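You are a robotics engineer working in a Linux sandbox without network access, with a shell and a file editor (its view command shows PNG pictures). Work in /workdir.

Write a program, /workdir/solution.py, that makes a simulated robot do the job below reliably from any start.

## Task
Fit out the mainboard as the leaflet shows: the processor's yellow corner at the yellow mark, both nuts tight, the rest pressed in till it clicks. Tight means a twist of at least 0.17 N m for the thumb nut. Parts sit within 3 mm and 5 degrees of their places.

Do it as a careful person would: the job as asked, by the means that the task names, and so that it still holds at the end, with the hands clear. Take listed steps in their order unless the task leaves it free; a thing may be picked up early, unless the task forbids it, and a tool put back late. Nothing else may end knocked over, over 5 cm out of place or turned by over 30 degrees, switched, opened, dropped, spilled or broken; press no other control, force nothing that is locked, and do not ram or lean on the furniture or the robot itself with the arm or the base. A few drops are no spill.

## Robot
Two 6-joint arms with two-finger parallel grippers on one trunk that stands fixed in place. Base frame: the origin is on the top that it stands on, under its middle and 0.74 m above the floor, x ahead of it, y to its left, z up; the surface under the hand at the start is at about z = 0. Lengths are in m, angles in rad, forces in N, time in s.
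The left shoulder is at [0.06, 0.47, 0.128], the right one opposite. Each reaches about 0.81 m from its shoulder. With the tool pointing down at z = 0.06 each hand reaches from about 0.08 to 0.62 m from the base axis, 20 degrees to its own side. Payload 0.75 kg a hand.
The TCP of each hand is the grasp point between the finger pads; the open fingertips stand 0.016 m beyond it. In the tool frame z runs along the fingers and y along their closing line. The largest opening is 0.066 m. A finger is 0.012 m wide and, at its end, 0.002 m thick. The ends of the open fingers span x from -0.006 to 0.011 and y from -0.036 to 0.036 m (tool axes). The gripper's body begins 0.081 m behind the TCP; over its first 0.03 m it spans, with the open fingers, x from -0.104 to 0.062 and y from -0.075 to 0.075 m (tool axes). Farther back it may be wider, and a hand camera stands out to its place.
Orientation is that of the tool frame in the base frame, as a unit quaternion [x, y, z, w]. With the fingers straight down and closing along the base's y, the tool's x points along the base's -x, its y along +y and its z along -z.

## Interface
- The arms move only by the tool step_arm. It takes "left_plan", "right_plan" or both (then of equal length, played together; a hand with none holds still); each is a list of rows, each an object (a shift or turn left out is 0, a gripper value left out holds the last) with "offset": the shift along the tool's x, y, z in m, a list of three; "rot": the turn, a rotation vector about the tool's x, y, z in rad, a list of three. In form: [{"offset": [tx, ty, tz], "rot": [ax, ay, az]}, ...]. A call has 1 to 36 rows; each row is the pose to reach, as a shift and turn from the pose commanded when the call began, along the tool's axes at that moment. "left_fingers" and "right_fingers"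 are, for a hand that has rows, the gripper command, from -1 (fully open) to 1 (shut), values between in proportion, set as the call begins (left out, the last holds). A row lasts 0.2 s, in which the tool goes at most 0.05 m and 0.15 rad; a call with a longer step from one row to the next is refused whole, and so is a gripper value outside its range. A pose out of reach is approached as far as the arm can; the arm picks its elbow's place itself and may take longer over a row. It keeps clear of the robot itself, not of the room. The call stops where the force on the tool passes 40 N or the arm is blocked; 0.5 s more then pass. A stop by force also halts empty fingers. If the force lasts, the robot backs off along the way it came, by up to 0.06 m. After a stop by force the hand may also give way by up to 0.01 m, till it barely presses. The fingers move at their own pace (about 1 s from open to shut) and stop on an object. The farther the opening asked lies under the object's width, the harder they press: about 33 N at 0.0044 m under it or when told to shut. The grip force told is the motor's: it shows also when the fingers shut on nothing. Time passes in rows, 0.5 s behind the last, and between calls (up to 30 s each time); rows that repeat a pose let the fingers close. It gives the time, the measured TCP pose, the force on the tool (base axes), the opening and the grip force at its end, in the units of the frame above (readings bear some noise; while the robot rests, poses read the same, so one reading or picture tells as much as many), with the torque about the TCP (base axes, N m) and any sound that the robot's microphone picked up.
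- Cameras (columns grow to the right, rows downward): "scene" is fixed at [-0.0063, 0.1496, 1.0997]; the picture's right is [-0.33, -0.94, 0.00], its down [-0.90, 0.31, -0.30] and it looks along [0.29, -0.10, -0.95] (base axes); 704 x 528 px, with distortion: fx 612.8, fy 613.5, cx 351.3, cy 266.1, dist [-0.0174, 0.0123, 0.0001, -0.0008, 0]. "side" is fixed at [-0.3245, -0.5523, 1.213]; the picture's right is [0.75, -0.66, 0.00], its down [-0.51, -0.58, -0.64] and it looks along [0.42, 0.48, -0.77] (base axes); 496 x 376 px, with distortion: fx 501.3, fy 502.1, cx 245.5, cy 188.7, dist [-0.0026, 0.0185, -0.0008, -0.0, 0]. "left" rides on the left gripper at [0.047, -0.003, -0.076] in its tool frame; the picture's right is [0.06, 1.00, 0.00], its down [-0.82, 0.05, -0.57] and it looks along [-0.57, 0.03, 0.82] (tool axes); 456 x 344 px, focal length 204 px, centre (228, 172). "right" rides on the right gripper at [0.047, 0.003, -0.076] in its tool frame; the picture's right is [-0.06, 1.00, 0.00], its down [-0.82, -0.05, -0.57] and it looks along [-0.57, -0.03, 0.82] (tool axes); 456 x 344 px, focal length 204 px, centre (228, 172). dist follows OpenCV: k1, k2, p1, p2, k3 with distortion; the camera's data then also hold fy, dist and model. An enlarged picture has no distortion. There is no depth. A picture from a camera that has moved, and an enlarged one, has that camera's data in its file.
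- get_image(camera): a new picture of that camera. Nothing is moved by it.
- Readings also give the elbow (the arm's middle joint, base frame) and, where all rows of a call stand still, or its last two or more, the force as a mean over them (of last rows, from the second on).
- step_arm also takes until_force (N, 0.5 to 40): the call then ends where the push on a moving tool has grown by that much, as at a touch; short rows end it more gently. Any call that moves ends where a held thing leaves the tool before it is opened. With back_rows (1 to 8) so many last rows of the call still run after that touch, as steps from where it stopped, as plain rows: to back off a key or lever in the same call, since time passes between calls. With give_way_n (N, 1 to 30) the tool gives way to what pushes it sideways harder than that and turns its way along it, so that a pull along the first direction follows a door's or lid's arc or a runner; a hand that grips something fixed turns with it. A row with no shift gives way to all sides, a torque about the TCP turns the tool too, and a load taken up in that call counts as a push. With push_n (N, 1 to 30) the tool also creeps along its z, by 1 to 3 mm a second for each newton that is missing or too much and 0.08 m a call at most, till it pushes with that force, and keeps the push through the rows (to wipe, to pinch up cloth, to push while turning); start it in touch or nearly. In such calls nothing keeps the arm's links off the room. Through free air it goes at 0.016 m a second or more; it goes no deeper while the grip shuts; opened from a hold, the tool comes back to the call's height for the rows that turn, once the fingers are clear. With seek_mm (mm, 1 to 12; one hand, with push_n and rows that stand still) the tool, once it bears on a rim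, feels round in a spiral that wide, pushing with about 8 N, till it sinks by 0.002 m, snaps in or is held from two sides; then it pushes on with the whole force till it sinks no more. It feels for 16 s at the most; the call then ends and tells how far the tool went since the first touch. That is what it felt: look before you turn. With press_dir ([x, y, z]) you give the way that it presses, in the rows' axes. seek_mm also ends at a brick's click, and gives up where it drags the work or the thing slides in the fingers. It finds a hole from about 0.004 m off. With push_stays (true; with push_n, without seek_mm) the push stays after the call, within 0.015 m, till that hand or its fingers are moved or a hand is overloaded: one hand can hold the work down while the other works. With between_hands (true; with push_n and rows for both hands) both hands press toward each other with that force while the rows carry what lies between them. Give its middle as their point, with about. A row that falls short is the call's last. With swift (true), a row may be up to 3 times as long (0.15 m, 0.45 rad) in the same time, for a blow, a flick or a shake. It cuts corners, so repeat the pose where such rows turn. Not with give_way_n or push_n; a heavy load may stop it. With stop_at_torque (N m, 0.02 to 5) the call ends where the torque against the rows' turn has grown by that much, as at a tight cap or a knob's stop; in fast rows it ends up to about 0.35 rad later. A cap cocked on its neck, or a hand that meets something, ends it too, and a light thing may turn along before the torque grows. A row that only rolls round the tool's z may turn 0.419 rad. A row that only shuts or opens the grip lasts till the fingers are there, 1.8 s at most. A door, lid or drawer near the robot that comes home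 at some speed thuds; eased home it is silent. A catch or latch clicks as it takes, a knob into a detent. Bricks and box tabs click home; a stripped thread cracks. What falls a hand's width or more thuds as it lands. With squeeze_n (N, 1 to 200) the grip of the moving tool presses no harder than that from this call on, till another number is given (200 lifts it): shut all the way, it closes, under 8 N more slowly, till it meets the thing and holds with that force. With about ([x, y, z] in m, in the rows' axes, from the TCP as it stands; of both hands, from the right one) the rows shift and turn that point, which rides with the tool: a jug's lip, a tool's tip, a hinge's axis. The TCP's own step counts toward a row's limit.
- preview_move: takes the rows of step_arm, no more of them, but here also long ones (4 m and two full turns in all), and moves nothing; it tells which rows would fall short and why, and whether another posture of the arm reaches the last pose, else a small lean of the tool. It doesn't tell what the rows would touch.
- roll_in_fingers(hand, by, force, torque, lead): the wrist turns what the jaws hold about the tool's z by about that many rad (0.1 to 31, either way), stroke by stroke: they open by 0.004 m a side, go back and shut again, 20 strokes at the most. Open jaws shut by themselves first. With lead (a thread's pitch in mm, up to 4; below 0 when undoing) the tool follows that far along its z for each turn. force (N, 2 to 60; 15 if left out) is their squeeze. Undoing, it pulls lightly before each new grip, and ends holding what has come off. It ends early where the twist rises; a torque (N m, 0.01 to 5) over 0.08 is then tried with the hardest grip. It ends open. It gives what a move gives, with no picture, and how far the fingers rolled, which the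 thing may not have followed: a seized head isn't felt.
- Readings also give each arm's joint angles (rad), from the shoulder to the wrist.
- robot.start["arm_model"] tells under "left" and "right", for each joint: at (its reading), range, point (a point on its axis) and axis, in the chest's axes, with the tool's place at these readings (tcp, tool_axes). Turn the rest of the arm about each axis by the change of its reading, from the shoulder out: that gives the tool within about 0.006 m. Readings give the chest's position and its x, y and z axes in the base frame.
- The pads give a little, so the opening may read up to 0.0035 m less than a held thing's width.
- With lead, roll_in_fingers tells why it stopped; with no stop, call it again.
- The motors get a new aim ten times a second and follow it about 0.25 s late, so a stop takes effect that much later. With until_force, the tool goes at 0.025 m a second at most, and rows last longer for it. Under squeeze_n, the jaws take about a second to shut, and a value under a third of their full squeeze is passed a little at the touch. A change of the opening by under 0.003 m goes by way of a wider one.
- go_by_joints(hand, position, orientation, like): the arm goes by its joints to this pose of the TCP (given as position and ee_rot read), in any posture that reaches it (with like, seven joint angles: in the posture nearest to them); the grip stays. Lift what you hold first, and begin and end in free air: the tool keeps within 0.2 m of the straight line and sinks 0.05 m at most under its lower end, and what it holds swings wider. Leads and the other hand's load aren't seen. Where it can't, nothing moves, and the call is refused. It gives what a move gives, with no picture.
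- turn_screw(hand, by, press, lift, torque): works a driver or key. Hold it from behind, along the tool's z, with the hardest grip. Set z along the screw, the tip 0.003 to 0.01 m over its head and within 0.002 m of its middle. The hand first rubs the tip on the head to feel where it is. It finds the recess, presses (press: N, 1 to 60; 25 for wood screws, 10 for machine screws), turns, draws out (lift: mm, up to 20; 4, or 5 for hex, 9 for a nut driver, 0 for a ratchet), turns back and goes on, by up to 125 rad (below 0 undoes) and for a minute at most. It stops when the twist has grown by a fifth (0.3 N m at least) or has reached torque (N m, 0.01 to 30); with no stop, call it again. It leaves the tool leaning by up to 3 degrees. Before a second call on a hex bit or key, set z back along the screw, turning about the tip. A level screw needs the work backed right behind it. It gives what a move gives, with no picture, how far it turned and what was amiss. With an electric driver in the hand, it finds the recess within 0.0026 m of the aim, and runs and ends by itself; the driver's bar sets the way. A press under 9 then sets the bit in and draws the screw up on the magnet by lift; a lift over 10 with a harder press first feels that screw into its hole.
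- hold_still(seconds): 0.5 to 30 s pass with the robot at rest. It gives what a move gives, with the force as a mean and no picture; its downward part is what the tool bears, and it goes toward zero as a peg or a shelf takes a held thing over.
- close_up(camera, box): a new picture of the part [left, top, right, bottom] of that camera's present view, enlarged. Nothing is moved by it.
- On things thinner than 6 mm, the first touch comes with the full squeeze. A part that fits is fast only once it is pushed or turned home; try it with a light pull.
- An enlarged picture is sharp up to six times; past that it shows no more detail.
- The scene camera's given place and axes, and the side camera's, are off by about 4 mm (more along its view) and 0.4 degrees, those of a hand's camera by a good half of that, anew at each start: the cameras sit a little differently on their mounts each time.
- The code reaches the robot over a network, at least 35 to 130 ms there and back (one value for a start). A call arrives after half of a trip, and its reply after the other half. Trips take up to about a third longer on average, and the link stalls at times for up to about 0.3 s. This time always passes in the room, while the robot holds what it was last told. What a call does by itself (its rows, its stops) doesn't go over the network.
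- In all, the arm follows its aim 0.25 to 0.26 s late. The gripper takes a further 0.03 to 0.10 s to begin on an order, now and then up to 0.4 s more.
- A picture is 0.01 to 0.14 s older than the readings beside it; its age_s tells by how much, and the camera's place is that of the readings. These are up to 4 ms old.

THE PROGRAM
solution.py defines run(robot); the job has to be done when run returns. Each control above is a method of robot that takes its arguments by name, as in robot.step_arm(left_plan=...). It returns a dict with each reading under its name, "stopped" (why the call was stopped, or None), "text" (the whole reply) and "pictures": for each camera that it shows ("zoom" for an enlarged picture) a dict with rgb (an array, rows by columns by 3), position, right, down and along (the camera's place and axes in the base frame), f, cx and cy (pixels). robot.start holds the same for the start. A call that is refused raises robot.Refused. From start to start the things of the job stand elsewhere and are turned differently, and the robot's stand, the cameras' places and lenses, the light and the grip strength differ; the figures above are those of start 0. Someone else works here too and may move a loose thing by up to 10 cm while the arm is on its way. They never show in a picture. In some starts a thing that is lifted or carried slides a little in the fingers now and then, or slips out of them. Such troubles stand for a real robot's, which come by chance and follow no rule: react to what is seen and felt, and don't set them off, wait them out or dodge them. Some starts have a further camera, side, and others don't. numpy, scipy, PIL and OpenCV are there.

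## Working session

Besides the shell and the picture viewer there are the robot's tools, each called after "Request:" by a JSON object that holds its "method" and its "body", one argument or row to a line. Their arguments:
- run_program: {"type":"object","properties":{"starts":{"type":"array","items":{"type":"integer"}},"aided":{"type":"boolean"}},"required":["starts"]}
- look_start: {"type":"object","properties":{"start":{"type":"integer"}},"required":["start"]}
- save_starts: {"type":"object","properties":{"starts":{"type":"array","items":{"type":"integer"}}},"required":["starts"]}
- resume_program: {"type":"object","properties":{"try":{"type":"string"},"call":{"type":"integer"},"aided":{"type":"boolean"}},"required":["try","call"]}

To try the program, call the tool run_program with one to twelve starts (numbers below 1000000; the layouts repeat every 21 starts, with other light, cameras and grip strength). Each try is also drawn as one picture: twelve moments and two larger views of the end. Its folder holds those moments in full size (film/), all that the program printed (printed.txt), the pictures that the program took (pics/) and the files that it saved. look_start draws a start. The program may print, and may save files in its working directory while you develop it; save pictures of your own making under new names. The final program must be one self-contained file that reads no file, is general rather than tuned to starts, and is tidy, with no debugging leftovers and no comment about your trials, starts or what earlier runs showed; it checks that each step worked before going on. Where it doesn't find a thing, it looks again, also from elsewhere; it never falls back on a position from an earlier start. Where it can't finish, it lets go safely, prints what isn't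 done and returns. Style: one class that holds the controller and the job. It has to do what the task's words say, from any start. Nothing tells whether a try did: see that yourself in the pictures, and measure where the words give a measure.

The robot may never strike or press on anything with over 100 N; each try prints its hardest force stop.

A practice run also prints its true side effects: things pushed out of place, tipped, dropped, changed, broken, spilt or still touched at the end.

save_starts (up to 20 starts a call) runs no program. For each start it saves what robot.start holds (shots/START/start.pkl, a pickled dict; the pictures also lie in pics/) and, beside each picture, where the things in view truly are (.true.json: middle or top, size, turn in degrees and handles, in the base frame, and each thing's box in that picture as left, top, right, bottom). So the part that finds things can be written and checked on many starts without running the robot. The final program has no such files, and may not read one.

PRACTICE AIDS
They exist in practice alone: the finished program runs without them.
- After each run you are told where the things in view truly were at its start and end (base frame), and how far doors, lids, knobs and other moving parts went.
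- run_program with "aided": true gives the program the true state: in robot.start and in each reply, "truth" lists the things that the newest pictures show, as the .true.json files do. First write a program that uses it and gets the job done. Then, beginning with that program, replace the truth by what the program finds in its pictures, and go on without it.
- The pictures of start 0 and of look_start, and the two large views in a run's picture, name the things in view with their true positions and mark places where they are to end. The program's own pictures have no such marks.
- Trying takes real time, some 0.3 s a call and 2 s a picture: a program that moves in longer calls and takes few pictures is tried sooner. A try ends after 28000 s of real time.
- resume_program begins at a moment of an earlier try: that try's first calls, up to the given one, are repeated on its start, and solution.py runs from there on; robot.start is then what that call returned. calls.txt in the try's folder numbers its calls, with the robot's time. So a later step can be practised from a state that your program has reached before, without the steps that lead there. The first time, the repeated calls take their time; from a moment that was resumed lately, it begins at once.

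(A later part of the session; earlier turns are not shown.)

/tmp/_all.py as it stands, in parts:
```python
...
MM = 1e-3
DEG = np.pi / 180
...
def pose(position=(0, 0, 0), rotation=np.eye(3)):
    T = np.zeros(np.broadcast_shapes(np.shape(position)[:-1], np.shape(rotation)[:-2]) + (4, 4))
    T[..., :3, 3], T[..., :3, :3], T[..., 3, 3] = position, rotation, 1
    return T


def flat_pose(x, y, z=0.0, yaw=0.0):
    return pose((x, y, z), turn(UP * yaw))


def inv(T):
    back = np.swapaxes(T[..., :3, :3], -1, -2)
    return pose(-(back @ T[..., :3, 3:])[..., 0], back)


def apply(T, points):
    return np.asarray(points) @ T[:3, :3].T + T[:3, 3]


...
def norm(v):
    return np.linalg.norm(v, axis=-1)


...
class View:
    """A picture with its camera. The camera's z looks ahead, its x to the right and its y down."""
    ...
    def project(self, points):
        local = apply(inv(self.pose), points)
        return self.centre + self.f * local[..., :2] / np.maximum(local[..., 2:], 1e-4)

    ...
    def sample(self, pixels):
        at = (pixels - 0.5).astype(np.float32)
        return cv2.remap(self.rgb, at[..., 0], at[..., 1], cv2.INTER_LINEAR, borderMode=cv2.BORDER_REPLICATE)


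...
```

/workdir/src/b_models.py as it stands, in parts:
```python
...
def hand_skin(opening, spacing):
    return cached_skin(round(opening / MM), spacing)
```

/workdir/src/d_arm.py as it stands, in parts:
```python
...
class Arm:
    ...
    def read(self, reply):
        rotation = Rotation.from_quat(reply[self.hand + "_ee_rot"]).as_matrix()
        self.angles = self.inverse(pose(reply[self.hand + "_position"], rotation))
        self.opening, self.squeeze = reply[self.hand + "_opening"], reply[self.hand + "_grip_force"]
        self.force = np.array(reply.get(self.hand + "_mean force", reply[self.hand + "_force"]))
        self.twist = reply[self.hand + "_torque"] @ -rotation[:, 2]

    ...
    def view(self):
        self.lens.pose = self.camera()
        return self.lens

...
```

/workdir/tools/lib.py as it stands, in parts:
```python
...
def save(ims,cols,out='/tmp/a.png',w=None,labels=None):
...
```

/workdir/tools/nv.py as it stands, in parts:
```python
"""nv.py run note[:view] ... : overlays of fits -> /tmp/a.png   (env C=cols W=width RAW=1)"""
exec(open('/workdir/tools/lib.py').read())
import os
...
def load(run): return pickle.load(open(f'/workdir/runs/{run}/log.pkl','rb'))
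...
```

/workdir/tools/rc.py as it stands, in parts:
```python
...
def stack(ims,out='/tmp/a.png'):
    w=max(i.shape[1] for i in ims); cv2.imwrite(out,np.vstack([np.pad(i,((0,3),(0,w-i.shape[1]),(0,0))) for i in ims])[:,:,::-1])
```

Request:
{"method": "run_program", "body": {
  "starts": [21,23,25,27,28,29,30,31,34,35,36,40],
  "aided": true
}}

```text
start 21: the program ran to its end; ended at 8 s after 9 calls; force stops 0; side effects: none; picture: runs/036_start21/film.png
truly, at the start (base frame, m): mainboard test rig middle [0.294, 0.184, 0.026], turned -88.0 degrees; processor middle [0.292, 0.332, 0.017], turned -93.0 degrees; processor cooler middle [0.211, 0.444, 0.021], turned -27.0 degrees; thumb nut middle [0.429, 0.348, 0.008], turned 150.0 degrees; thumb nut middle [0.441, 0.222, 0.008], turned -19.0 degrees; cooler fan middle [0.077, 0.227, 0.008], turned -102.0 degrees; memory module middle [0.375, -0.025, 0.028], turned -98.0 degrees; memory module middle [0.369, -0.064, 0.028], turned -98.0 degrees; network card middle [0.11, -0.067, 0.006], turned -9.0 degrees; sound card middle [0.336, 0.05, 0.01], turned -10.0 degrees; chip heat sink middle [0.381, 0.411, 0.008], turned -124.0 degrees; boot stick middle [0.364, -0.1, 0.029], turned -98.0 degrees; beeper middle [0.209, 0.362, 0.007], turned 166.0 degrees; arcade stick case middle [0.28, -0.44, 0.026], turned -90.0 degrees; leaflet middle [0.579, -0.44, 0.133], turned -90.0 degrees; shaft sleeve middle [0.345, -0.25, 0.016], turned -90.0 degrees
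truly, at the end (base frame, m): mainboard test rig middle [0.294, 0.184, 0.026], turned -88.0 degrees; processor middle [0.292, 0.332, 0.017], turned -93.0 degrees; processor cooler middle [0.211, 0.444, 0.021], turned -27.0 degrees; thumb nut middle [0.429, 0.348, 0.008], turned 150.0 degrees; thumb nut middle [0.441, 0.222, 0.008], turned -19.0 degrees; cooler fan middle [0.077, 0.227, 0.008], turned -102.0 degrees; memory module middle [0.375, -0.025, 0.028], turned -98.0 degrees; memory module middle [0.369, -0.064, 0.028], turned -98.0 degrees; network card middle [0.11, -0.067, 0.006], turned -9.0 degrees; sound card middle [0.336, 0.05, 0.01], turned -10.0 degrees; chip heat sink middle [0.381, 0.411, 0.008], turned -124.0 degrees; boot stick middle [0.364, -0.1, 0.029], turned -98.0 degrees; beeper middle [0.209, 0.362, 0.007], turned 166.0 degrees; address label middle [0.153, 0.645, 0.075], turned -90.0 degrees; label feeder middle [0.196, 0.645, 0.038], turned -90.0 degrees; arcade stick case middle [0.28, -0.44, 0.026], turned -90.0 degrees

start 23: the program ran to its end; ended at 8 s after 9 calls; force stops 0; side effects: none; picture: runs/036_start23/film.png
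truly, at the start (base frame, m): mainboard test rig middle [0.366, 0.165, 0.026], turned -87.0 degrees; processor middle [0.219, 0.239, 0.017], turned -92.0 degrees; processor cooler middle [0.573, 0.448, 0.021], turned 55.0 degrees; thumb nut middle [0.393, 0.373, 0.008], turned 54.0 degrees; thumb nut middle [0.36, 0.465, 0.008], turned -25.0 degrees; cooler fan middle [0.129, 0.242, 0.008], turned -78.0 degrees; memory module middle [0.392, -0.045, 0.028], turned -92.0 degrees; memory module middle [0.391, -0.085, 0.028], turned -92.0 degrees; network card middle [0.188, 0.104, 0.006], turned 86.0 degrees; sound card middle [0.167, -0.033, 0.006], turned 89.0 degrees; chip heat sink middle [0.278, 0.37, 0.008], turned 92.0 degrees; boot stick middle [0.39, -0.121, 0.029], turned -92.0 degrees; beeper middle [0.448, 0.397, 0.007], turned 153.0 degrees; arcade stick case middle [0.33, -0.44, 0.026], turned -90.0 degrees; leaflet middle [0.629, -0.44, 0.133], turned -90.0 degrees; address label middle [0.203, 0.645, 0.075], turned -90.0 degrees
truly, at the end (base frame, m): mainboard test rig middle [0.366, 0.165, 0.026], turned -87.0 degrees; processor middle [0.219, 0.239, 0.017], turned -92.0 degrees; processor cooler middle [0.573, 0.448, 0.021], turned 55.0 degrees; thumb nut middle [0.393, 0.373, 0.008], turned 54.0 degrees; thumb nut middle [0.36, 0.465, 0.008], turned -25.0 degrees; cooler fan middle [0.129, 0.242, 0.008], turned -78.0 degrees; memory module middle [0.392, -0.045, 0.028], turned -92.0 degrees; memory module middle [0.391, -0.085, 0.028], turned -92.0 degrees; network card middle [0.188, 0.104, 0.006], turned 86.0 degrees; sound card middle [0.167, -0.033, 0.006], turned 89.0 degrees; chip heat sink middle [0.278, 0.37, 0.008], turned 92.0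 degrees; boot stick middle [0.39, -0.121, 0.029], turned -92.0 degrees; beeper middle [0.448, 0.397, 0.007], turned 153.0 degrees; address label middle [0.203, 0.645, 0.075], turned -90.0 degrees; label feeder middle [0.246, 0.645, 0.038], turned -90.0 degrees; switch box middle [0.045, 0.63, 0.009], turned -90.0 degrees

start 25: the program ran to its end; ended at 37 s after 270 calls; force stops 0; side effects: none; picture: runs/036_start25/film.png
truly, at the start (base frame, m): mainboard test rig middle [0.269, 0.185, 0.026], turned -89.0 degrees; processor middle [0.285, 0.343, 0.017], turned -80.0 degrees; processor cooler middle [0.297, 0.481, 0.021], turned -97.0 degrees; thumb nut middle [0.473, 0.323, 0.008], turned -121.0 degrees; thumb nut middle [0.434, 0.432, 0.008], turned 133.0 degrees; cooler fan middle [0.525, 0.468, 0.008], turned 151.0 degrees; memory module middle [0.388, 0.02, 0.028], turned -96.0 degrees; memory module middle [0.384, -0.02, 0.028], turned -96.0 degrees; network card middle [0.296, 0.0, 0.038], turned -96.0 degrees; sound card middle [0.393, -0.106, 0.006], turned -180.0 degrees; chip heat sink middle [0.419, 0.348, 0.008], turned 28.0 degrees; boot stick middle [0.38, -0.055, 0.029], turned -96.0 degrees; beeper middle [0.072, 0.245, 0.007], turned 167.0 degrees; arcade stick case middle [0.33, -0.44, 0.026], turned -90.0 degrees; leaflet middle [0.629, -0.44, 0.133], turned -90.0 degrees; processor rest middle [0.285, 0.343, 0.007], turned -80.0 degrees
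truly, at the end (base frame, m): mainboard test rig middle [0.269, 0.185, 0.026], turned -89.0 degrees; processor middle [0.285, 0.343, 0.017], turned -80.0 degrees; processor cooler middle [0.297, 0.481, 0.021], turned -97.0 degrees; thumb nut middle [0.473, 0.323, 0.008], turned -121.0 degrees; thumb nut middle [0.434, 0.432, 0.008], turned 133.0 degrees; cooler fan middle [0.525, 0.468, 0.008], turned 151.0 degrees; memory module middle [0.388, 0.02, 0.028], turned -96.0 degrees; memory module middle [0.384, -0.02, 0.028], turned -96.0 degrees; network card middle [0.296, 0.0, 0.038], turned -96.0 degrees; sound card middle [0.393, -0.106, 0.006], turned -180.0 degrees; chip heat sink middle [0.419, 0.348, 0.008], turned 28.0 degrees; boot stick middle [0.38, -0.055, 0.029], turned -96.0 degrees; beeper middle [0.072, 0.245, 0.007], turned 167.0 degrees; processor rest middle [0.285, 0.343, 0.007], turned -80.0 degrees; address label middle [0.203, 0.645, 0.075], turned -90.0 degrees; label feeder middle [0.246, 0.645, 0.038], turned -90.0 degrees

start 27: the program ran to its end; ended at 11 s after 14 calls; force stops 0; side effects: none; picture: runs/036_start27/film.png
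truly, at the start (base frame, m): mainboard test rig middle [0.161, 0.158, 0.026], turned 81.0 degrees; processor middle [0.242, 0.372, 0.017], turned -90.0 degrees; processor cooler middle [0.355, 0.305, 0.021], turned -103.0 degrees; thumb nut middle [0.362, 0.228, 0.008], turned 175.0 degrees; thumb nut middle [0.33, 0.377, 0.008], turned -15.0 degrees; cooler fan middle [0.368, 0.457, 0.008], turned 5.0 degrees; memory module middle [0.378, -0.035, 0.028], turned -90.0 degrees; memory module middle [0.377, -0.075, 0.028], turned -90.0 degrees; network card middle [0.175, -0.075, 0.006], turned 110.0 degrees; sound card middle [0.373, 0.134, 0.006], turned 79.0 degrees; chip heat sink middle [0.262, 0.314, 0.008], turned 105.0 degrees; boot stick middle [0.377, -0.111, 0.029], turned -90.0 degrees; beeper middle [0.196, 0.385, 0.007], turned -46.0 degrees; card holder middle [0.347, -0.065, 0.008], turned -90.0 degrees; ball top middle [0.33, -0.175, 0.016], turned -90.0 degrees; address label middle [0.203, 0.645, 0.075], turned -90.0 degrees
truly, at the end (base frame, m): mainboard test rig middle [0.161, 0.158, 0.026], turned 81.0 degrees; processor middle [0.242, 0.372, 0.017], turned -90.0 degrees; processor cooler middle [0.355, 0.305, 0.021], turned -103.0 degrees; thumb nut middle [0.362, 0.228, 0.008], turned 175.0 degrees; thumb nut middle [0.33, 0.377, 0.008], turned -15.0 degrees; cooler fan middle [0.368, 0.457, 0.008], turned 5.0 degrees; memory module middle [0.378, -0.035, 0.028], turned -90.0 degrees; memory module middle [0.377, -0.075, 0.028], turned -90.0 degrees; network card middle [0.175, -0.075, 0.006], turned 110.0 degrees; sound card middle [0.373, 0.134, 0.006], turned 79.0 degrees; chip heat sink middle [0.262, 0.314, 0.008], turned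 105.0 degrees; boot stick middle [0.377, -0.111, 0.029], turned -90.0 degrees; beeper middle [0.196, 0.385, 0.007], turned -46.0 degrees; address label middle [0.203, 0.645, 0.075], turned -90.0 degrees; label feeder middle [0.246, 0.645, 0.038], turned -90.0 degrees; switch box middle [0.045, 0.63, 0.009], turned -90.0 degrees

start 28: the program ran to its end; ended at 9 s after 14 calls; force stops 0; side effects: none; picture: runs/036_start28/film.png
truly, at the start (base frame, m): mainboard test rig middle [0.33, 0.17, 0.026], turned -90.0 degrees; processor middle [0.303, 0.368, 0.017], turned -126.0 degrees; processor cooler middle [0.137, 0.108, 0.021], turned 42.0 degrees; thumb nut middle [0.383, 0.35, 0.008], turned -132.0 degrees; thumb nut middle [0.293, 0.428, 0.008], turned 119.0 degrees; cooler fan middle [0.497, 0.454, 0.008], turned -167.0 degrees; memory module middle [0.412, -0.016, 0.028], turned -91.0 degrees; memory module middle [0.411, -0.056, 0.028], turned -91.0 degrees; network card middle [0.222, -0.09, 0.006], turned -120.0 degrees; sound card middle [0.461, 0.095, 0.011], turned -80.0 degrees; chip heat sink middle [0.174, 0.339, 0.008], turned 6.0 degrees; boot stick middle [0.41, -0.092, 0.029], turned -91.0 degrees; beeper middle [0.474, 0.179, 0.007], turned -134.0 degrees; arcade stick case middle [0.33, -0.44, 0.026], turned -90.0 degrees; leaflet middle [0.629, -0.44, 0.133], turned -90.0 degrees; shaft sleeve middle [0.395, -0.25, 0.016], turned -90.0 degrees
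truly, at the end (base frame, m): mainboard test rig middle [0.33, 0.17, 0.026], turned -90.0 degrees; processor middle [0.303, 0.368, 0.017], turned -126.0 degrees; processor cooler middle [0.137, 0.108, 0.021], turned 42.0 degrees; thumb nut middle [0.383, 0.35, 0.008], turned -132.0 degrees; thumb nut middle [0.293, 0.428, 0.008], turned 119.0 degrees; cooler fan middle [0.497, 0.454, 0.008], turned -167.0 degrees; memory module middle [0.412, -0.016, 0.028], turned -91.0 degrees; memory module middle [0.411, -0.056, 0.028], turned -91.0 degrees; network card middle [0.222, -0.09, 0.006], turned -120.0 degrees; sound card middle [0.461, 0.095, 0.011], turned -80.0 degrees; chip heat sink middle [0.174, 0.339, 0.008], turned 6.0 degrees; boot stick middle [0.41, -0.092, 0.029], turned -91.0 degrees; beeper middle [0.474, 0.179, 0.007], turned -134.0 degrees; address label middle [0.203, 0.645, 0.075], turned -90.0 degrees; label feeder middle [0.246, 0.645, 0.038], turned -90.0 degrees; switch box middle [0.045, 0.63, 0.009], turned -90.0 degrees

start 29: the program ran to its end; ended at 12 s after 11 calls; force stops 0; side effects: none; picture: runs/036_start29/film.png
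truly, at the start (base frame, m): mainboard test rig middle [0.393, 0.164, 0.026], turned -103.0 degrees; processor middle [0.218, 0.27, 0.017], turned -71.0 degrees; processor cooler middle [0.355, 0.352, 0.021], turned -96.0 degrees; thumb nut middle [0.468, 0.363, 0.008], turned 131.0 degrees; thumb nut middle [0.446, 0.458, 0.008], turned 17.0 degrees; cooler fan middle [0.229, 0.432, 0.008], turned -112.0 degrees; memory module middle [0.367, -0.005, 0.028], turned -90.0 degrees; memory module middle [0.367, -0.045, 0.028], turned -90.0 degrees; network card middle [0.164, 0.018, 0.006], turned -41.0 degrees; sound card middle [0.479, -0.049, 0.012], turned 98.0 degrees; chip heat sink middle [0.31, 0.433, 0.008], turned 160.0 degrees; boot stick middle [0.367, -0.081, 0.029], turned -90.0 degrees; beeper middle [0.48, 0.313, 0.007], turned -130.0 degrees; card holder middle [0.337, -0.035, 0.008], turned -90.0 degrees; ball top middle [0.33, -0.175, 0.016], turned -90.0 degrees; small orange button middle [0.395, -0.185, 0.015], turned -90.0 degrees
truly, at the end (base frame, m): mainboard test rig middle [0.393, 0.164, 0.026], turned -103.0 degrees; processor middle [0.218, 0.27, 0.017], turned -71.0 degrees; processor cooler middle [0.355, 0.352, 0.021], turned -96.0 degrees; thumb nut middle [0.468, 0.363, 0.008], turned 131.0 degrees; thumb nut middle [0.446, 0.458, 0.008], turned 17.0 degrees; cooler fan middle [0.229, 0.432, 0.008], turned -112.0 degrees; memory module middle [0.367, -0.005, 0.028], turned -90.0 degrees; memory module middle [0.367, -0.045, 0.028], turned -90.0 degrees; network card middle [0.164, 0.018, 0.006], turned -41.0 degrees; sound card middle [0.479, -0.049, 0.012], turned 98.0 degrees; chip heat sink middle [0.31, 0.433, 0.008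], turned 160.0 degrees; boot stick middle [0.367, -0.081, 0.029], turned -90.0 degrees; beeper middle [0.48, 0.313, 0.007], turned -130.0 degrees; address label middle [0.203, 0.645, 0.075], turned -90.0 degrees; label feeder middle [0.246, 0.645, 0.038], turned -90.0 degrees; arcade stick case middle [0.33, -0.44, 0.026], turned -90.0 degrees

start 30: the program ran to its end; ended at 8 s after 11 calls; force stops 0; side effects: none; picture: runs/036_start30/film.png
truly, at the start (base frame, m): mainboard test rig middle [0.182, 0.212, 0.026], turned -77.0 degrees; processor middle [0.219, 0.427, 0.017], turned -83.0 degrees; processor cooler middle [0.49, 0.523, 0.021], turned -59.0 degrees; thumb nut middle [0.334, 0.305, 0.008], turned 67.0 degrees; thumb nut middle [0.399, 0.378, 0.008], turned -110.0 degrees; cooler fan middle [0.316, 0.437, 0.008], turned -124.0 degrees; memory module middle [0.308, 0.044, 0.028], turned -84.0 degrees; memory module middle [0.312, 0.004, 0.028], turned -84.0 degrees; network card middle [0.125, 0.045, 0.015], turned -55.0 degrees; sound card middle [0.147, -0.062, 0.016], turned 3.0 degrees; chip heat sink middle [0.311, 0.368, 0.008], turned 15.0 degrees; boot stick middle [0.316, -0.032, 0.029], turned -84.0 degrees; beeper middle [0.285, 0.506, 0.007], turned -103.0 degrees; arcade stick case middle [0.28, -0.39, 0.026], turned -90.0 degrees; leaflet middle [0.579, -0.39, 0.133], turned -90.0 degrees; processor rest middle [0.219, 0.427, 0.007], turned -83.0 degrees
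truly, at the end (base frame, m): mainboard test rig middle [0.182, 0.212, 0.026], turned -77.0 degrees; processor middle [0.219, 0.427, 0.017], turned -83.0 degrees; processor cooler middle [0.49, 0.523, 0.021], turned -59.0 degrees; thumb nut middle [0.334, 0.305, 0.008], turned 67.0 degrees; thumb nut middle [0.399, 0.378, 0.008], turned -110.0 degrees; cooler fan middle [0.316, 0.437, 0.008], turned -124.0 degrees; memory module middle [0.308, 0.044, 0.028], turned -84.0 degrees; memory module middle [0.312, 0.004, 0.028], turned -84.0 degrees; network card middle [0.125, 0.045, 0.015], turned -55.0 degrees; sound card middle [0.147, -0.062, 0.016], turned 3.0 degrees; chip heat sink middle [0.311, 0.368, 0.008], turned 15.0 degrees; boot stick middle [0.316, -0.032, 0.029], turned -84.0 degrees; beeper middle [0.285, 0.506, 0.007], turned -103.0 degrees; address label middle [0.153, 0.695, 0.075], turned -90.0 degrees; label feeder middle [0.196, 0.695, 0.038], turned -90.0 degrees; processor rest middle [0.219, 0.427, 0.007], turned -83.0 degrees

start 31: the program ran to its end; ended at 9 s after 11 calls; force stops 0; side effects: none; picture: runs/036_start31/film.png
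truly, at the start (base frame, m): mainboard test rig middle [0.301, 0.174, 0.026], turned -78.0 degrees; processor middle [0.332, 0.373, 0.017], turned -94.0 degrees; processor cooler middle [0.092, 0.298, 0.021], turned 177.0 degrees; thumb nut middle [0.466, 0.284, 0.008], turned 34.0 degrees; thumb nut middle [0.596, 0.43, 0.008], turned 19.0 degrees; cooler fan middle [0.449, 0.356, 0.008], turned -8.0 degrees; memory module middle [0.376, -0.029, 0.028], turned -85.0 degrees; memory module middle [0.379, -0.069, 0.028], turned -85.0 degrees; network card middle [0.486, -0.117, 0.014], turned -144.0 degrees; sound card middle [0.161, -0.038, 0.006], turned -35.0 degrees; chip heat sink middle [0.211, 0.414, 0.008], turned -56.0 degrees; boot stick middle [0.382, -0.104, 0.029], turned -85.0 degrees; beeper middle [0.369, 0.421, 0.007], turned 140.0 degrees; arcade stick case middle [0.33, -0.44, 0.026], turned -90.0 degrees; leaflet middle [0.629, -0.44, 0.133], turned -90.0 degrees; shaft sleeve middle [0.395, -0.25, 0.016], turned -90.0 degrees
truly, at the end (base frame, m): mainboard test rig middle [0.301, 0.174, 0.026], turned -78.0 degrees; processor middle [0.332, 0.373, 0.017], turned -94.0 degrees; processor cooler middle [0.092, 0.298, 0.021], turned 177.0 degrees; thumb nut middle [0.466, 0.284, 0.008], turned 34.0 degrees; thumb nut middle [0.596, 0.43, 0.008], turned 19.0 degrees; cooler fan middle [0.449, 0.356, 0.008], turned -8.0 degrees; memory module middle [0.376, -0.029, 0.028], turned -85.0 degrees; memory module middle [0.379, -0.069, 0.028], turned -85.0 degrees; network card middle [0.486, -0.117, 0.014], turned -144.0 degrees; sound card middle [0.161, -0.038, 0.006], turned -35.0 degrees; chip heat sink middle [0.211, 0.414, 0.008], turned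 -56.0 degrees; boot stick middle [0.382, -0.104, 0.029], turned -85.0 degrees; beeper middle [0.369, 0.421, 0.007], turned 140.0 degrees; address label middle [0.203, 0.645, 0.075], turned -90.0 degrees; label feeder middle [0.246, 0.645, 0.038], turned -90.0 degrees; switch box middle [0.045, 0.63, 0.009], turned -90.0 degrees

start 34: the program ran to its end; ended at 12 s after 14 calls; force stops 0; side effects: none; picture: runs/036_start34/film.png
truly, at the start (base frame, m): mainboard test rig middle [0.342, 0.175, 0.026], turned -85.0 degrees; processor middle [0.251, 0.341, 0.017], turned -123.0 degrees; processor cooler middle [0.35, 0.357, 0.021], turned -77.0 degrees; thumb nut middle [0.444, 0.417, 0.008], turned -178.0 degrees; thumb nut middle [0.534, 0.416, 0.008], turned -9.0 degrees; cooler fan middle [0.152, 0.199, 0.008], turned 137.0 degrees; memory module middle [0.367, 0.004, 0.028], turned -87.0 degrees; memory module middle [0.369, -0.036, 0.028], turned -87.0 degrees; network card middle [0.156, -0.059, 0.006], turned -55.0 degrees; sound card middle [0.239, -0.14, 0.006], turned 13.0 degrees; chip heat sink middle [0.424, 0.499, 0.008], turned 74.0 degrees; boot stick middle [0.371, -0.071, 0.029], turned -87.0 degrees; beeper middle [0.498, 0.351, 0.007], turned -154.0 degrees; card holder middle [0.339, -0.027, 0.008], turned -87.0 degrees; ball top middle [0.33, -0.175, 0.016], turned -90.0 degrees; small orange button middle [0.395, -0.185, 0.015], turned -90.0 degrees
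truly, at the end (base frame, m): mainboard test rig middle [0.342, 0.175, 0.026], turned -85.0 degrees; processor middle [0.251, 0.341, 0.017], turned -123.0 degrees; processor cooler middle [0.35, 0.357, 0.021], turned -77.0 degrees; thumb nut middle [0.444, 0.417, 0.008], turned -178.0 degrees; thumb nut middle [0.534, 0.416, 0.008], turned -9.0 degrees; cooler fan middle [0.152, 0.199, 0.008], turned 137.0 degrees; memory module middle [0.367, 0.004, 0.028], turned -87.0 degrees; memory module middle [0.369, -0.036, 0.028], turned -87.0 degrees; network card middle [0.156, -0.059, 0.006], turned -55.0 degrees; sound card middle [0.239, -0.14, 0.006], turned 13.0 degrees; chip heat sink middle [0.424, 0.499, 0.008], turned 74.0 degrees; boot stick middle [0.371, -0.071, 0.029], turned -87.0 degrees; beeper middle [0.498, 0.351, 0.007], turned -154.0 degrees; address label middle [0.203, 0.645, 0.075], turned -90.0 degrees; label feeder middle [0.246, 0.645, 0.038], turned -90.0 degrees; arcade stick case middle [0.33, -0.44, 0.026], turned -90.0 degrees

start 35: the program ran to its end; ended at 12 s after 11 calls; force stops 0; side effects: none; picture: runs/036_start35/film.png
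truly, at the start (base frame, m): mainboard test rig middle [0.235, 0.156, 0.026], turned -90.0 degrees; processor middle [0.25, 0.316, 0.017], turned -84.0 degrees; processor cooler middle [0.34, 0.369, 0.021], turned 19.0 degrees; thumb nut middle [0.488, 0.279, 0.008], turned -14.0 degrees; thumb nut middle [0.476, 0.428, 0.008], turned -76.0 degrees; cooler fan middle [0.381, 0.476, 0.008], turned -22.0 degrees; memory module middle [0.431, 0.001, 0.028], turned -93.0 degrees; memory module middle [0.429, -0.039, 0.028], turned -93.0 degrees; network card middle [0.479, 0.172, 0.006], turned 108.0 degrees; sound card middle [0.16, -0.082, 0.006], turned 65.0 degrees; chip heat sink middle [0.37, 0.18, 0.008], turned -3.0 degrees; boot stick middle [0.427, -0.075, 0.029], turned -93.0 degrees; beeper middle [0.249, 0.398, 0.007], turned 163.0 degrees; card holder middle [0.4, -0.027, 0.008], turned -93.0 degrees; ball top middle [0.33, -0.175, 0.016], turned -90.0 degrees; processor rest middle [0.25, 0.316, 0.007], turned -84.0 degrees
truly, at the end (base frame, m): mainboard test rig middle [0.235, 0.156, 0.026], turned -90.0 degrees; processor middle [0.25, 0.316, 0.017], turned -84.0 degrees; processor cooler middle [0.34, 0.369, 0.021], turned 19.0 degrees; thumb nut middle [0.488, 0.279, 0.008], turned -14.0 degrees; thumb nut middle [0.476, 0.428, 0.008], turned -76.0 degrees; cooler fan middle [0.381, 0.476, 0.008], turned -22.0 degrees; memory module middle [0.431, 0.001, 0.028], turned -93.0 degrees; memory module middle [0.429, -0.039, 0.028], turned -93.0 degrees; network card middle [0.479, 0.172, 0.006], turned 108.0 degrees; sound card middle [0.16, -0.082, 0.006], turned 65.0 degrees; chip heat sink middle [0.37, 0.18, 0.008], turned -3.0 degrees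; boot stick middle [0.427, -0.075, 0.029], turned -93.0 degrees; beeper middle [0.249, 0.398, 0.007], turned 163.0 degrees; address label middle [0.203, 0.645, 0.075], turned -90.0 degrees; label feeder middle [0.246, 0.645, 0.038], turned -90.0 degrees; switch box middle [0.045, 0.63, 0.009], turned -90.0 degrees

start 36: the program ran to its end; ended at 12 s after 14 calls; force stops 0; side effects: none; picture: runs/036_start36/film.png
truly, at the start (base frame, m): mainboard test rig middle [0.244, 0.167, 0.026], turned -178.0 degrees; processor middle [0.163, 0.314, 0.017], turned -98.0 degrees; processor cooler middle [0.372, 0.341, 0.021], turned -98.0 degrees; thumb nut middle [0.445, 0.258, 0.008], turned -120.0 degrees; thumb nut middle [0.476, 0.329, 0.008], turned 118.0 degrees; cooler fan middle [0.226, 0.457, 0.008], turned -3.0 degrees; memory module middle [0.344, 0.002, 0.028], turned -89.0 degrees; memory module middle [0.344, -0.038, 0.028], turned -89.0 degrees; network card middle [0.422, 0.159, 0.006], turned 2.0 degrees; sound card middle [0.183, -0.001, 0.015], turned -95.0 degrees; chip heat sink middle [0.25, 0.369, 0.008], turned -11.0 degrees; boot stick middle [0.345, -0.074, 0.029], turned -89.0 degrees; beeper middle [0.403, 0.102, 0.007], turned 46.0 degrees; card holder middle [0.314, -0.029, 0.008], turned -89.0 degrees; ball top middle [0.33, -0.175, 0.016], turned -90.0 degrees; small orange button middle [0.395, -0.185, 0.015], turned -90.0 degrees
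truly, at the end (base frame, m): mainboard test rig middle [0.244, 0.167, 0.026], turned -178.0 degrees; processor middle [0.163, 0.314, 0.017], turned -98.0 degrees; processor cooler middle [0.372, 0.341, 0.021], turned -98.0 degrees; thumb nut middle [0.445, 0.258, 0.008], turned -120.0 degrees; thumb nut middle [0.476, 0.329, 0.008], turned 118.0 degrees; cooler fan middle [0.226, 0.457, 0.008], turned -3.0 degrees; memory module middle [0.344, 0.002, 0.028], turned -89.0 degrees; memory module middle [0.344, -0.038, 0.028], turned -89.0 degrees; network card middle [0.422, 0.159, 0.006], turned 2.0 degrees; sound card middle [0.183, -0.001, 0.015], turned -95.0 degrees; chip heat sink middle [0.25, 0.369, 0.008], turned -11.0 degrees; boot stick middle [0.345, -0.074, 0.029], turned -89.0 degrees; beeper middle [0.403, 0.102, 0.007], turned 46.0 degrees; address label middle [0.203, 0.645, 0.075], turned -90.0 degrees; label feeder middle [0.246, 0.645, 0.038], turned -90.0 degrees; switch box middle [0.045, 0.63, 0.009], turned -90.0 degrees

start 40: the program ran to its end; ended at 12 s after 14 calls; force stops 0; side effects: none; picture: runs/036_start40/film.png
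truly, at the start (base frame, m): mainboard test rig middle [0.349, 0.19, 0.026], turned -95.0 degrees; processor middle [0.185, 0.274, 0.017], turned -91.0 degrees; processor cooler middle [0.135, 0.068, 0.021], turned 30.0 degrees; thumb nut middle [0.462, 0.34, 0.008], turned 87.0 degrees; thumb nut middle [0.362, 0.38, 0.008], turned 21.0 degrees; cooler fan middle [0.271, 0.478, 0.008], turned 34.0 degrees; memory module middle [0.354, -0.018, 0.028], turned -88.0 degrees; memory module middle [0.356, -0.058, 0.028], turned -88.0 degrees; network card middle [0.124, 0.208, 0.006], turned -74.0 degrees; sound card middle [0.238, -0.135, 0.015], turned 4.0 degrees; chip heat sink middle [0.384, 0.454, 0.008], turned -37.0 degrees; boot stick middle [0.357, -0.094, 0.029], turned -88.0 degrees; beeper middle [0.47, 0.422, 0.007], turned 19.0 degrees; card holder middle [0.325, -0.049, 0.008], turned -88.0 degrees; ball top middle [0.33, -0.175, 0.016], turned -90.0 degrees; small orange button middle [0.395, -0.185, 0.015], turned -90.0 degrees
truly, at the end (base frame, m): mainboard test rig middle [0.349, 0.19, 0.026], turned -95.0 degrees; processor middle [0.185, 0.274, 0.017], turned -91.0 degrees; processor cooler middle [0.135, 0.068, 0.021], turned 30.0 degrees; thumb nut middle [0.462, 0.34, 0.008], turned 87.0 degrees; thumb nut middle [0.362, 0.38, 0.008], turned 21.0 degrees; cooler fan middle [0.271, 0.478, 0.008], turned 34.0 degrees; memory module middle [0.354, -0.018, 0.028], turned -88.0 degrees; memory module middle [0.356, -0.058, 0.028], turned -88.0 degrees; network card middle [0.124, 0.208, 0.006], turned -74.0 degrees; sound card middle [0.238, -0.135, 0.015], turned 4.0 degrees; chip heat sink middle [0.384, 0.454, 0.008], turned -37.0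 degrees; boot stick middle [0.357, -0.094, 0.029], turned -88.0 degrees; beeper middle [0.47, 0.422, 0.007], turned 19.0 degrees; address label middle [0.203, 0.645, 0.075], turned -90.0 degrees; label feeder middle [0.246, 0.645, 0.038], turned -90.0 degrees; switch box middle [0.045, 0.63, 0.009], turned -90.0 degrees
```

```bash
cd /workdir; cat > /tmp/v.py <<'E'
exec(open('/workdir/tools/lib.py').read())
import re,collections
R=pickle.load(open('/workdir/runs/036_start25/prev.pkl','rb'))
c=collections.Counter(re.sub(r'[-\d.]+','#',t)[:170] for T,t in R)
for k,v in c.most_common(6): print(v,repr(k))
B=flat_pose(.06,.47); rows=[]
for T,t in R:
    P=apply(inv(B)@T,hand_skin(.066,5)); r=norm(P[:,:2]); 
    rows.append((('every row' in t), 'body' in t, *[1e3*r[(P[:,2]>a)&(P[:,2]<b)].min(initial=1) for a,b in((0,.03),(.03,.08),(.08,.13),(.13,.18),(.18,.3))], 1e3*norm((inv(B)@T)[:2,3]), 1e3*norm(apply(inv(B)@T,[0,0,-.1])[:2]), 1e3*norm(apply(inv(B)@T,[0,0,-.2])[:2])))
A=np.array(rows); ok=A[:,0]>0; body=A[:,1]>0
np.set_printoptions(precision=0); print('ok min',np.percentile(A[ok,2:],[0,5],axis=0)); print('body max',np.percentile(A[body,2:],[50,95,100],axis=0),ok.sum(),body.sum())
ims=[];lab=[]
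for i in (21,23,25,27,28,29,30,31,34,35,36,40):
    D=pickle.load(open(f'/workdir/runs/036_start{i}/tiles.pkl','rb')); ims.append(D['scene'][0]['rgb']); lab.append('%d %d'%(i,len(D['scene'])))
save(ims,4,w=480,labels=lab)
E
python3 /tmp/v.py
```

```text
169 'every row is in reach'
32 "left hand would fall short: row # (row #: the arm would meet the robot's body; short by # m and # rad; no clear posture reaches the last pose from here; it does with the "
25 "left hand would fall short: row # (row #: the arm would meet the robot's body; short by # m and # rad; no clear posture reaches the last pose from here)"
8 'left hand would fall short: row #, #, # (row #: joint # at its end (# is at the shoulder); short by # m and # rad; another posture of the arm reaches the last pose)'
6 "left hand would fall short: row #, # (row #: the arm would meet the robot's body; short by # m and # rad; no clear posture reaches the last pose from here)"
5 'left hand would fall short: row #, #, #, #, #, # (row #: joint # at its end (# is at the shoulder); short by # m and # rad; another posture of the arm reaches the last po'
ok min [[123. 110.  90.  90.  96. 138. 152. 153.]
 [132. 119. 100. 101. 116. 152. 168. 166.]]
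body max [[117. 102.  91.  99. 129. 140. 162. 190.]
 [161. 115. 109. 120. 173. 166. 184. 234.]
 [188. 116. 118. 130. 182. 185. 190. 238.]] 169 65
```

View /tmp/a.png

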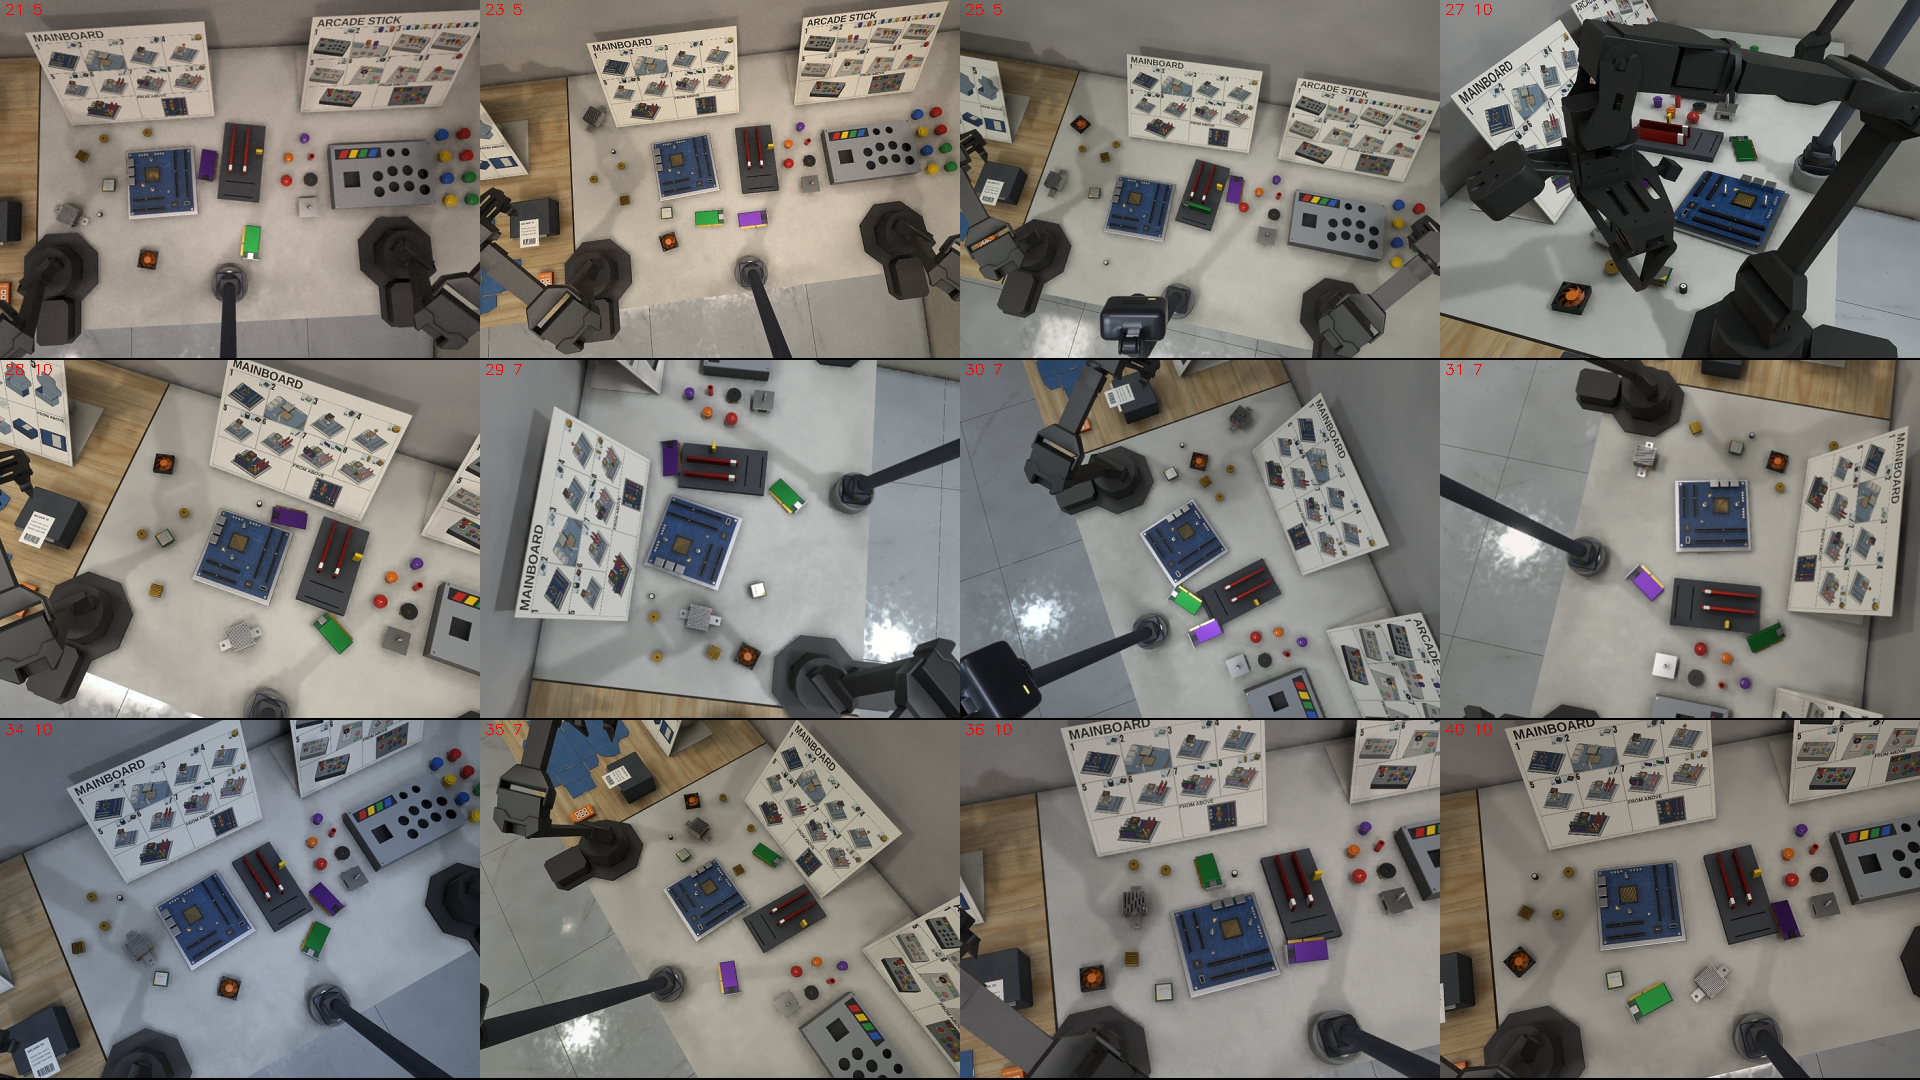

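```bash
cd /workdir
cat > /tmp/v.py <<'E'
exec(open('/workdir/tools/lib.py').read())
sys.path.insert(0,'/workdir/tools'); from lay import layout
R=pickle.load(open('/workdir/runs/036_start25/prev.pkl','rb')); B=flat_pose(.06,.47); m=[]
for T,t in R:
    P=apply(inv(B)@T,hand_skin(.066,15)); d=(norm(P[:,:2])-np.interp(P[:,2],[.02,.05,.1,.2,.25],[.124,.116,.1,.1,.05])).min()
    if 'every row' in t or 'body' in t: m.append((d*1e3,'body' in t))
m=np.array(m); print('body',np.sort(m[m[:,1]>0,0])[-14:],'ok',np.sort(m[m[:,1]==0,0])[:40:3])
ims=[];lab=[]
for i in (21,23,25,27,28,29,30,31,34,35,36,40):
    D=pickle.load(open(f'/workdir/runs/036_start{i}/tiles.pkl','rb')); v=View(D['scene'][0]); L=[t for n,t in D['truth'].get('leaflet',[])]+[t for t in D['start']['truth'] if t['name']=='leaflet']
    U={tuple(t['centre']):t for t in L}; print(i,v.pose[:3,3],'%.0f'%v.f,[(c[:2],t['yaw']) for c,t in U.items()])
    for c,t in U.items():
        if c[1]>.6: continue
        T=flat_pose(c[0],c[1],0,(t['yaw']+90)*DEG); u,w=np.meshgrid(np.arange(230,-230,-1),np.arange(290,-20,-1)); P=np.stack([-96.5+w*96.5/282,u,w*265/282],-1)*MM
        ims.append(v.sample(v.project(apply(T,P))).astype(np.uint8)); lab.append(i)
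save(ims[:9],3,w=460,labels=lab)
E
python3 /tmp/v.py
```

```text
body [-8.58 -7.19 -6.76 -6.59 -4.26 -4.25 -3.78 -3.23 -0.87 -0.14 -0.11  0.4   1.95  3.82] ok [-11.64  -9.43  -7.35  -3.24  -0.33   0.26   2.67   3.12   5.04   5.9    6.65   7.94   8.71   9.51]
21 [ 0.13 -0.03  1.14] 581 [((0.579, -0.44), -90.0)]
23 [0.06 0.09 1.17] 526 [((0.629, -0.44), -90.0)]
25 [-0.17 -0.11  1.44] 681 [((0.629, -0.44), -90.0)]
27 [0.05 0.89 0.63] 681 []
28 [0.   0.06 1.11] 681 [((0.629, -0.44), -90.0)]
29 [0.31 0.32 1.  ] 581 [((0.629, 0.17), -90.0)]
30 [0.14 0.01 1.21] 587 [((0.579, -0.39), -90.0)]
31 [ 0.27 -0.16  1.2 ] 681 [((0.629, -0.44), -90.0)]
34 [0.1  0.2  1.04] 578 []
35 [ 0.09 -0.12  0.98] 479 []
36 [-0.06  0.28  0.94] 655 []
40 [0.02 0.16 1.01] 660 []
```

View /tmp/a.png

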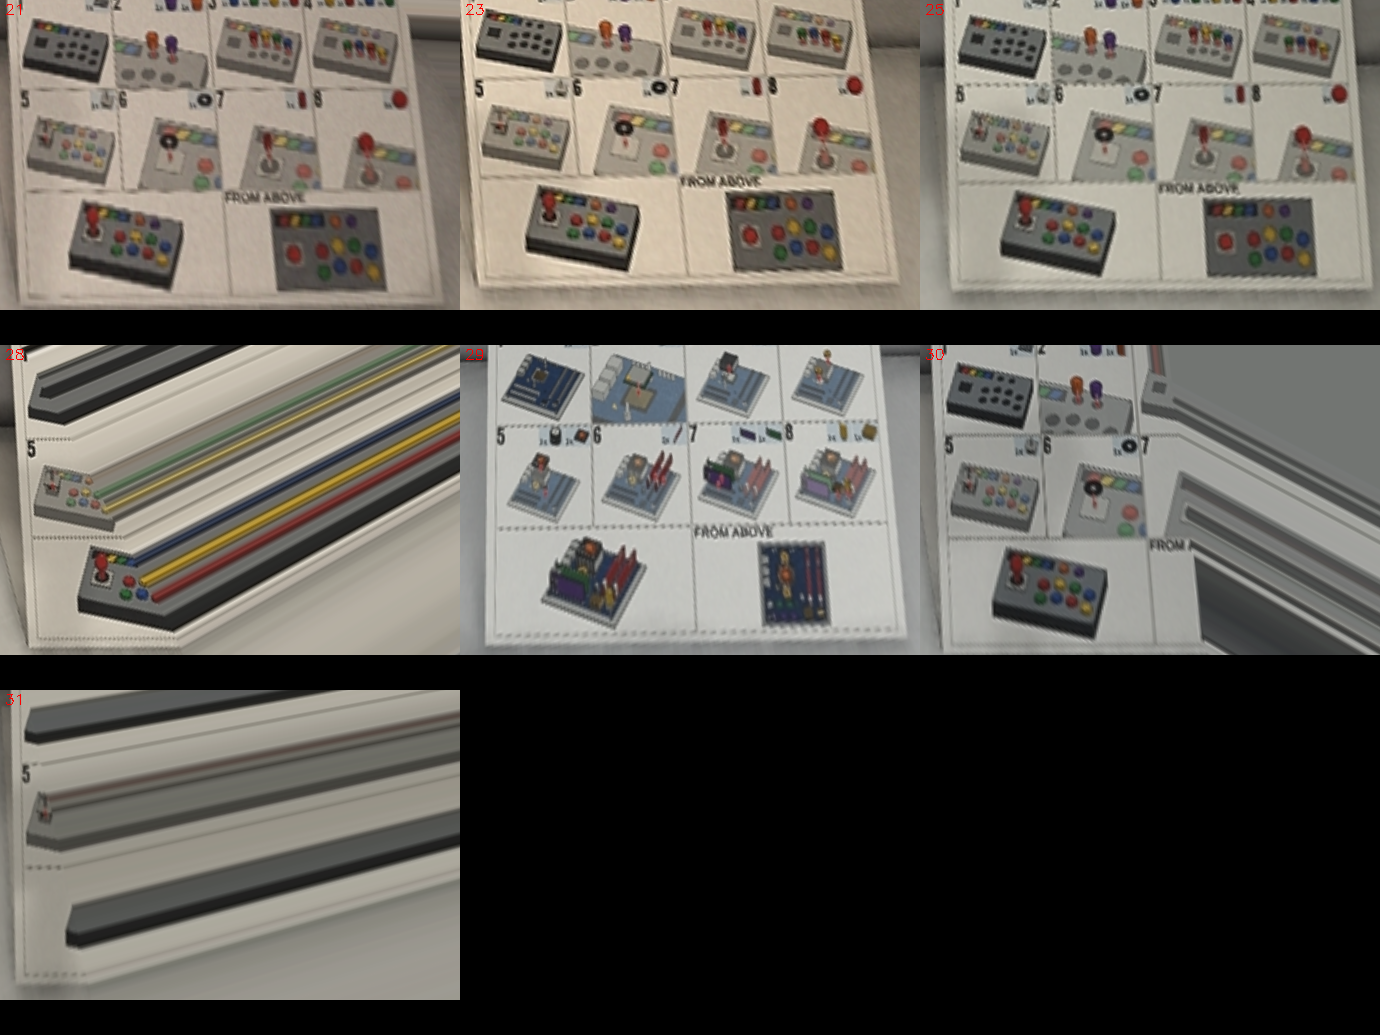

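```bash
cd /workdir; cat > /tmp/v.py <<'E'
exec(open('/workdir/tools/lib.py').read())
ims=[];lab=[]
for i,c in ((23,(.629,-.44)),(29,(.629,.17)),(28,(.621,.126,-3))):
    D=pickle.load(open(f'/workdir/runs/036_start{i}/tiles.pkl','rb')); v=View(D['scene'][0])
    T=flat_pose(c[0],c[1],0,(c[2] if len(c)>2 else 0)*DEG); u,w=np.meshgrid(np.arange(230,-230,-1),np.arange(320,-25,-1)); P=np.stack([-96.5+w*.454,u,w*.891],-1)*MM
    im=v.sample(v.project(apply(T,P))).astype(np.uint8); im[20::50,30::50]=(255,0,0); im[21::50,30::50]=(255,0,0); ims.append(im); lab.append(i)
save(ims,3,w=460,labels=lab)
E
python3 /tmp/v.py
```

```text
(no output)
```

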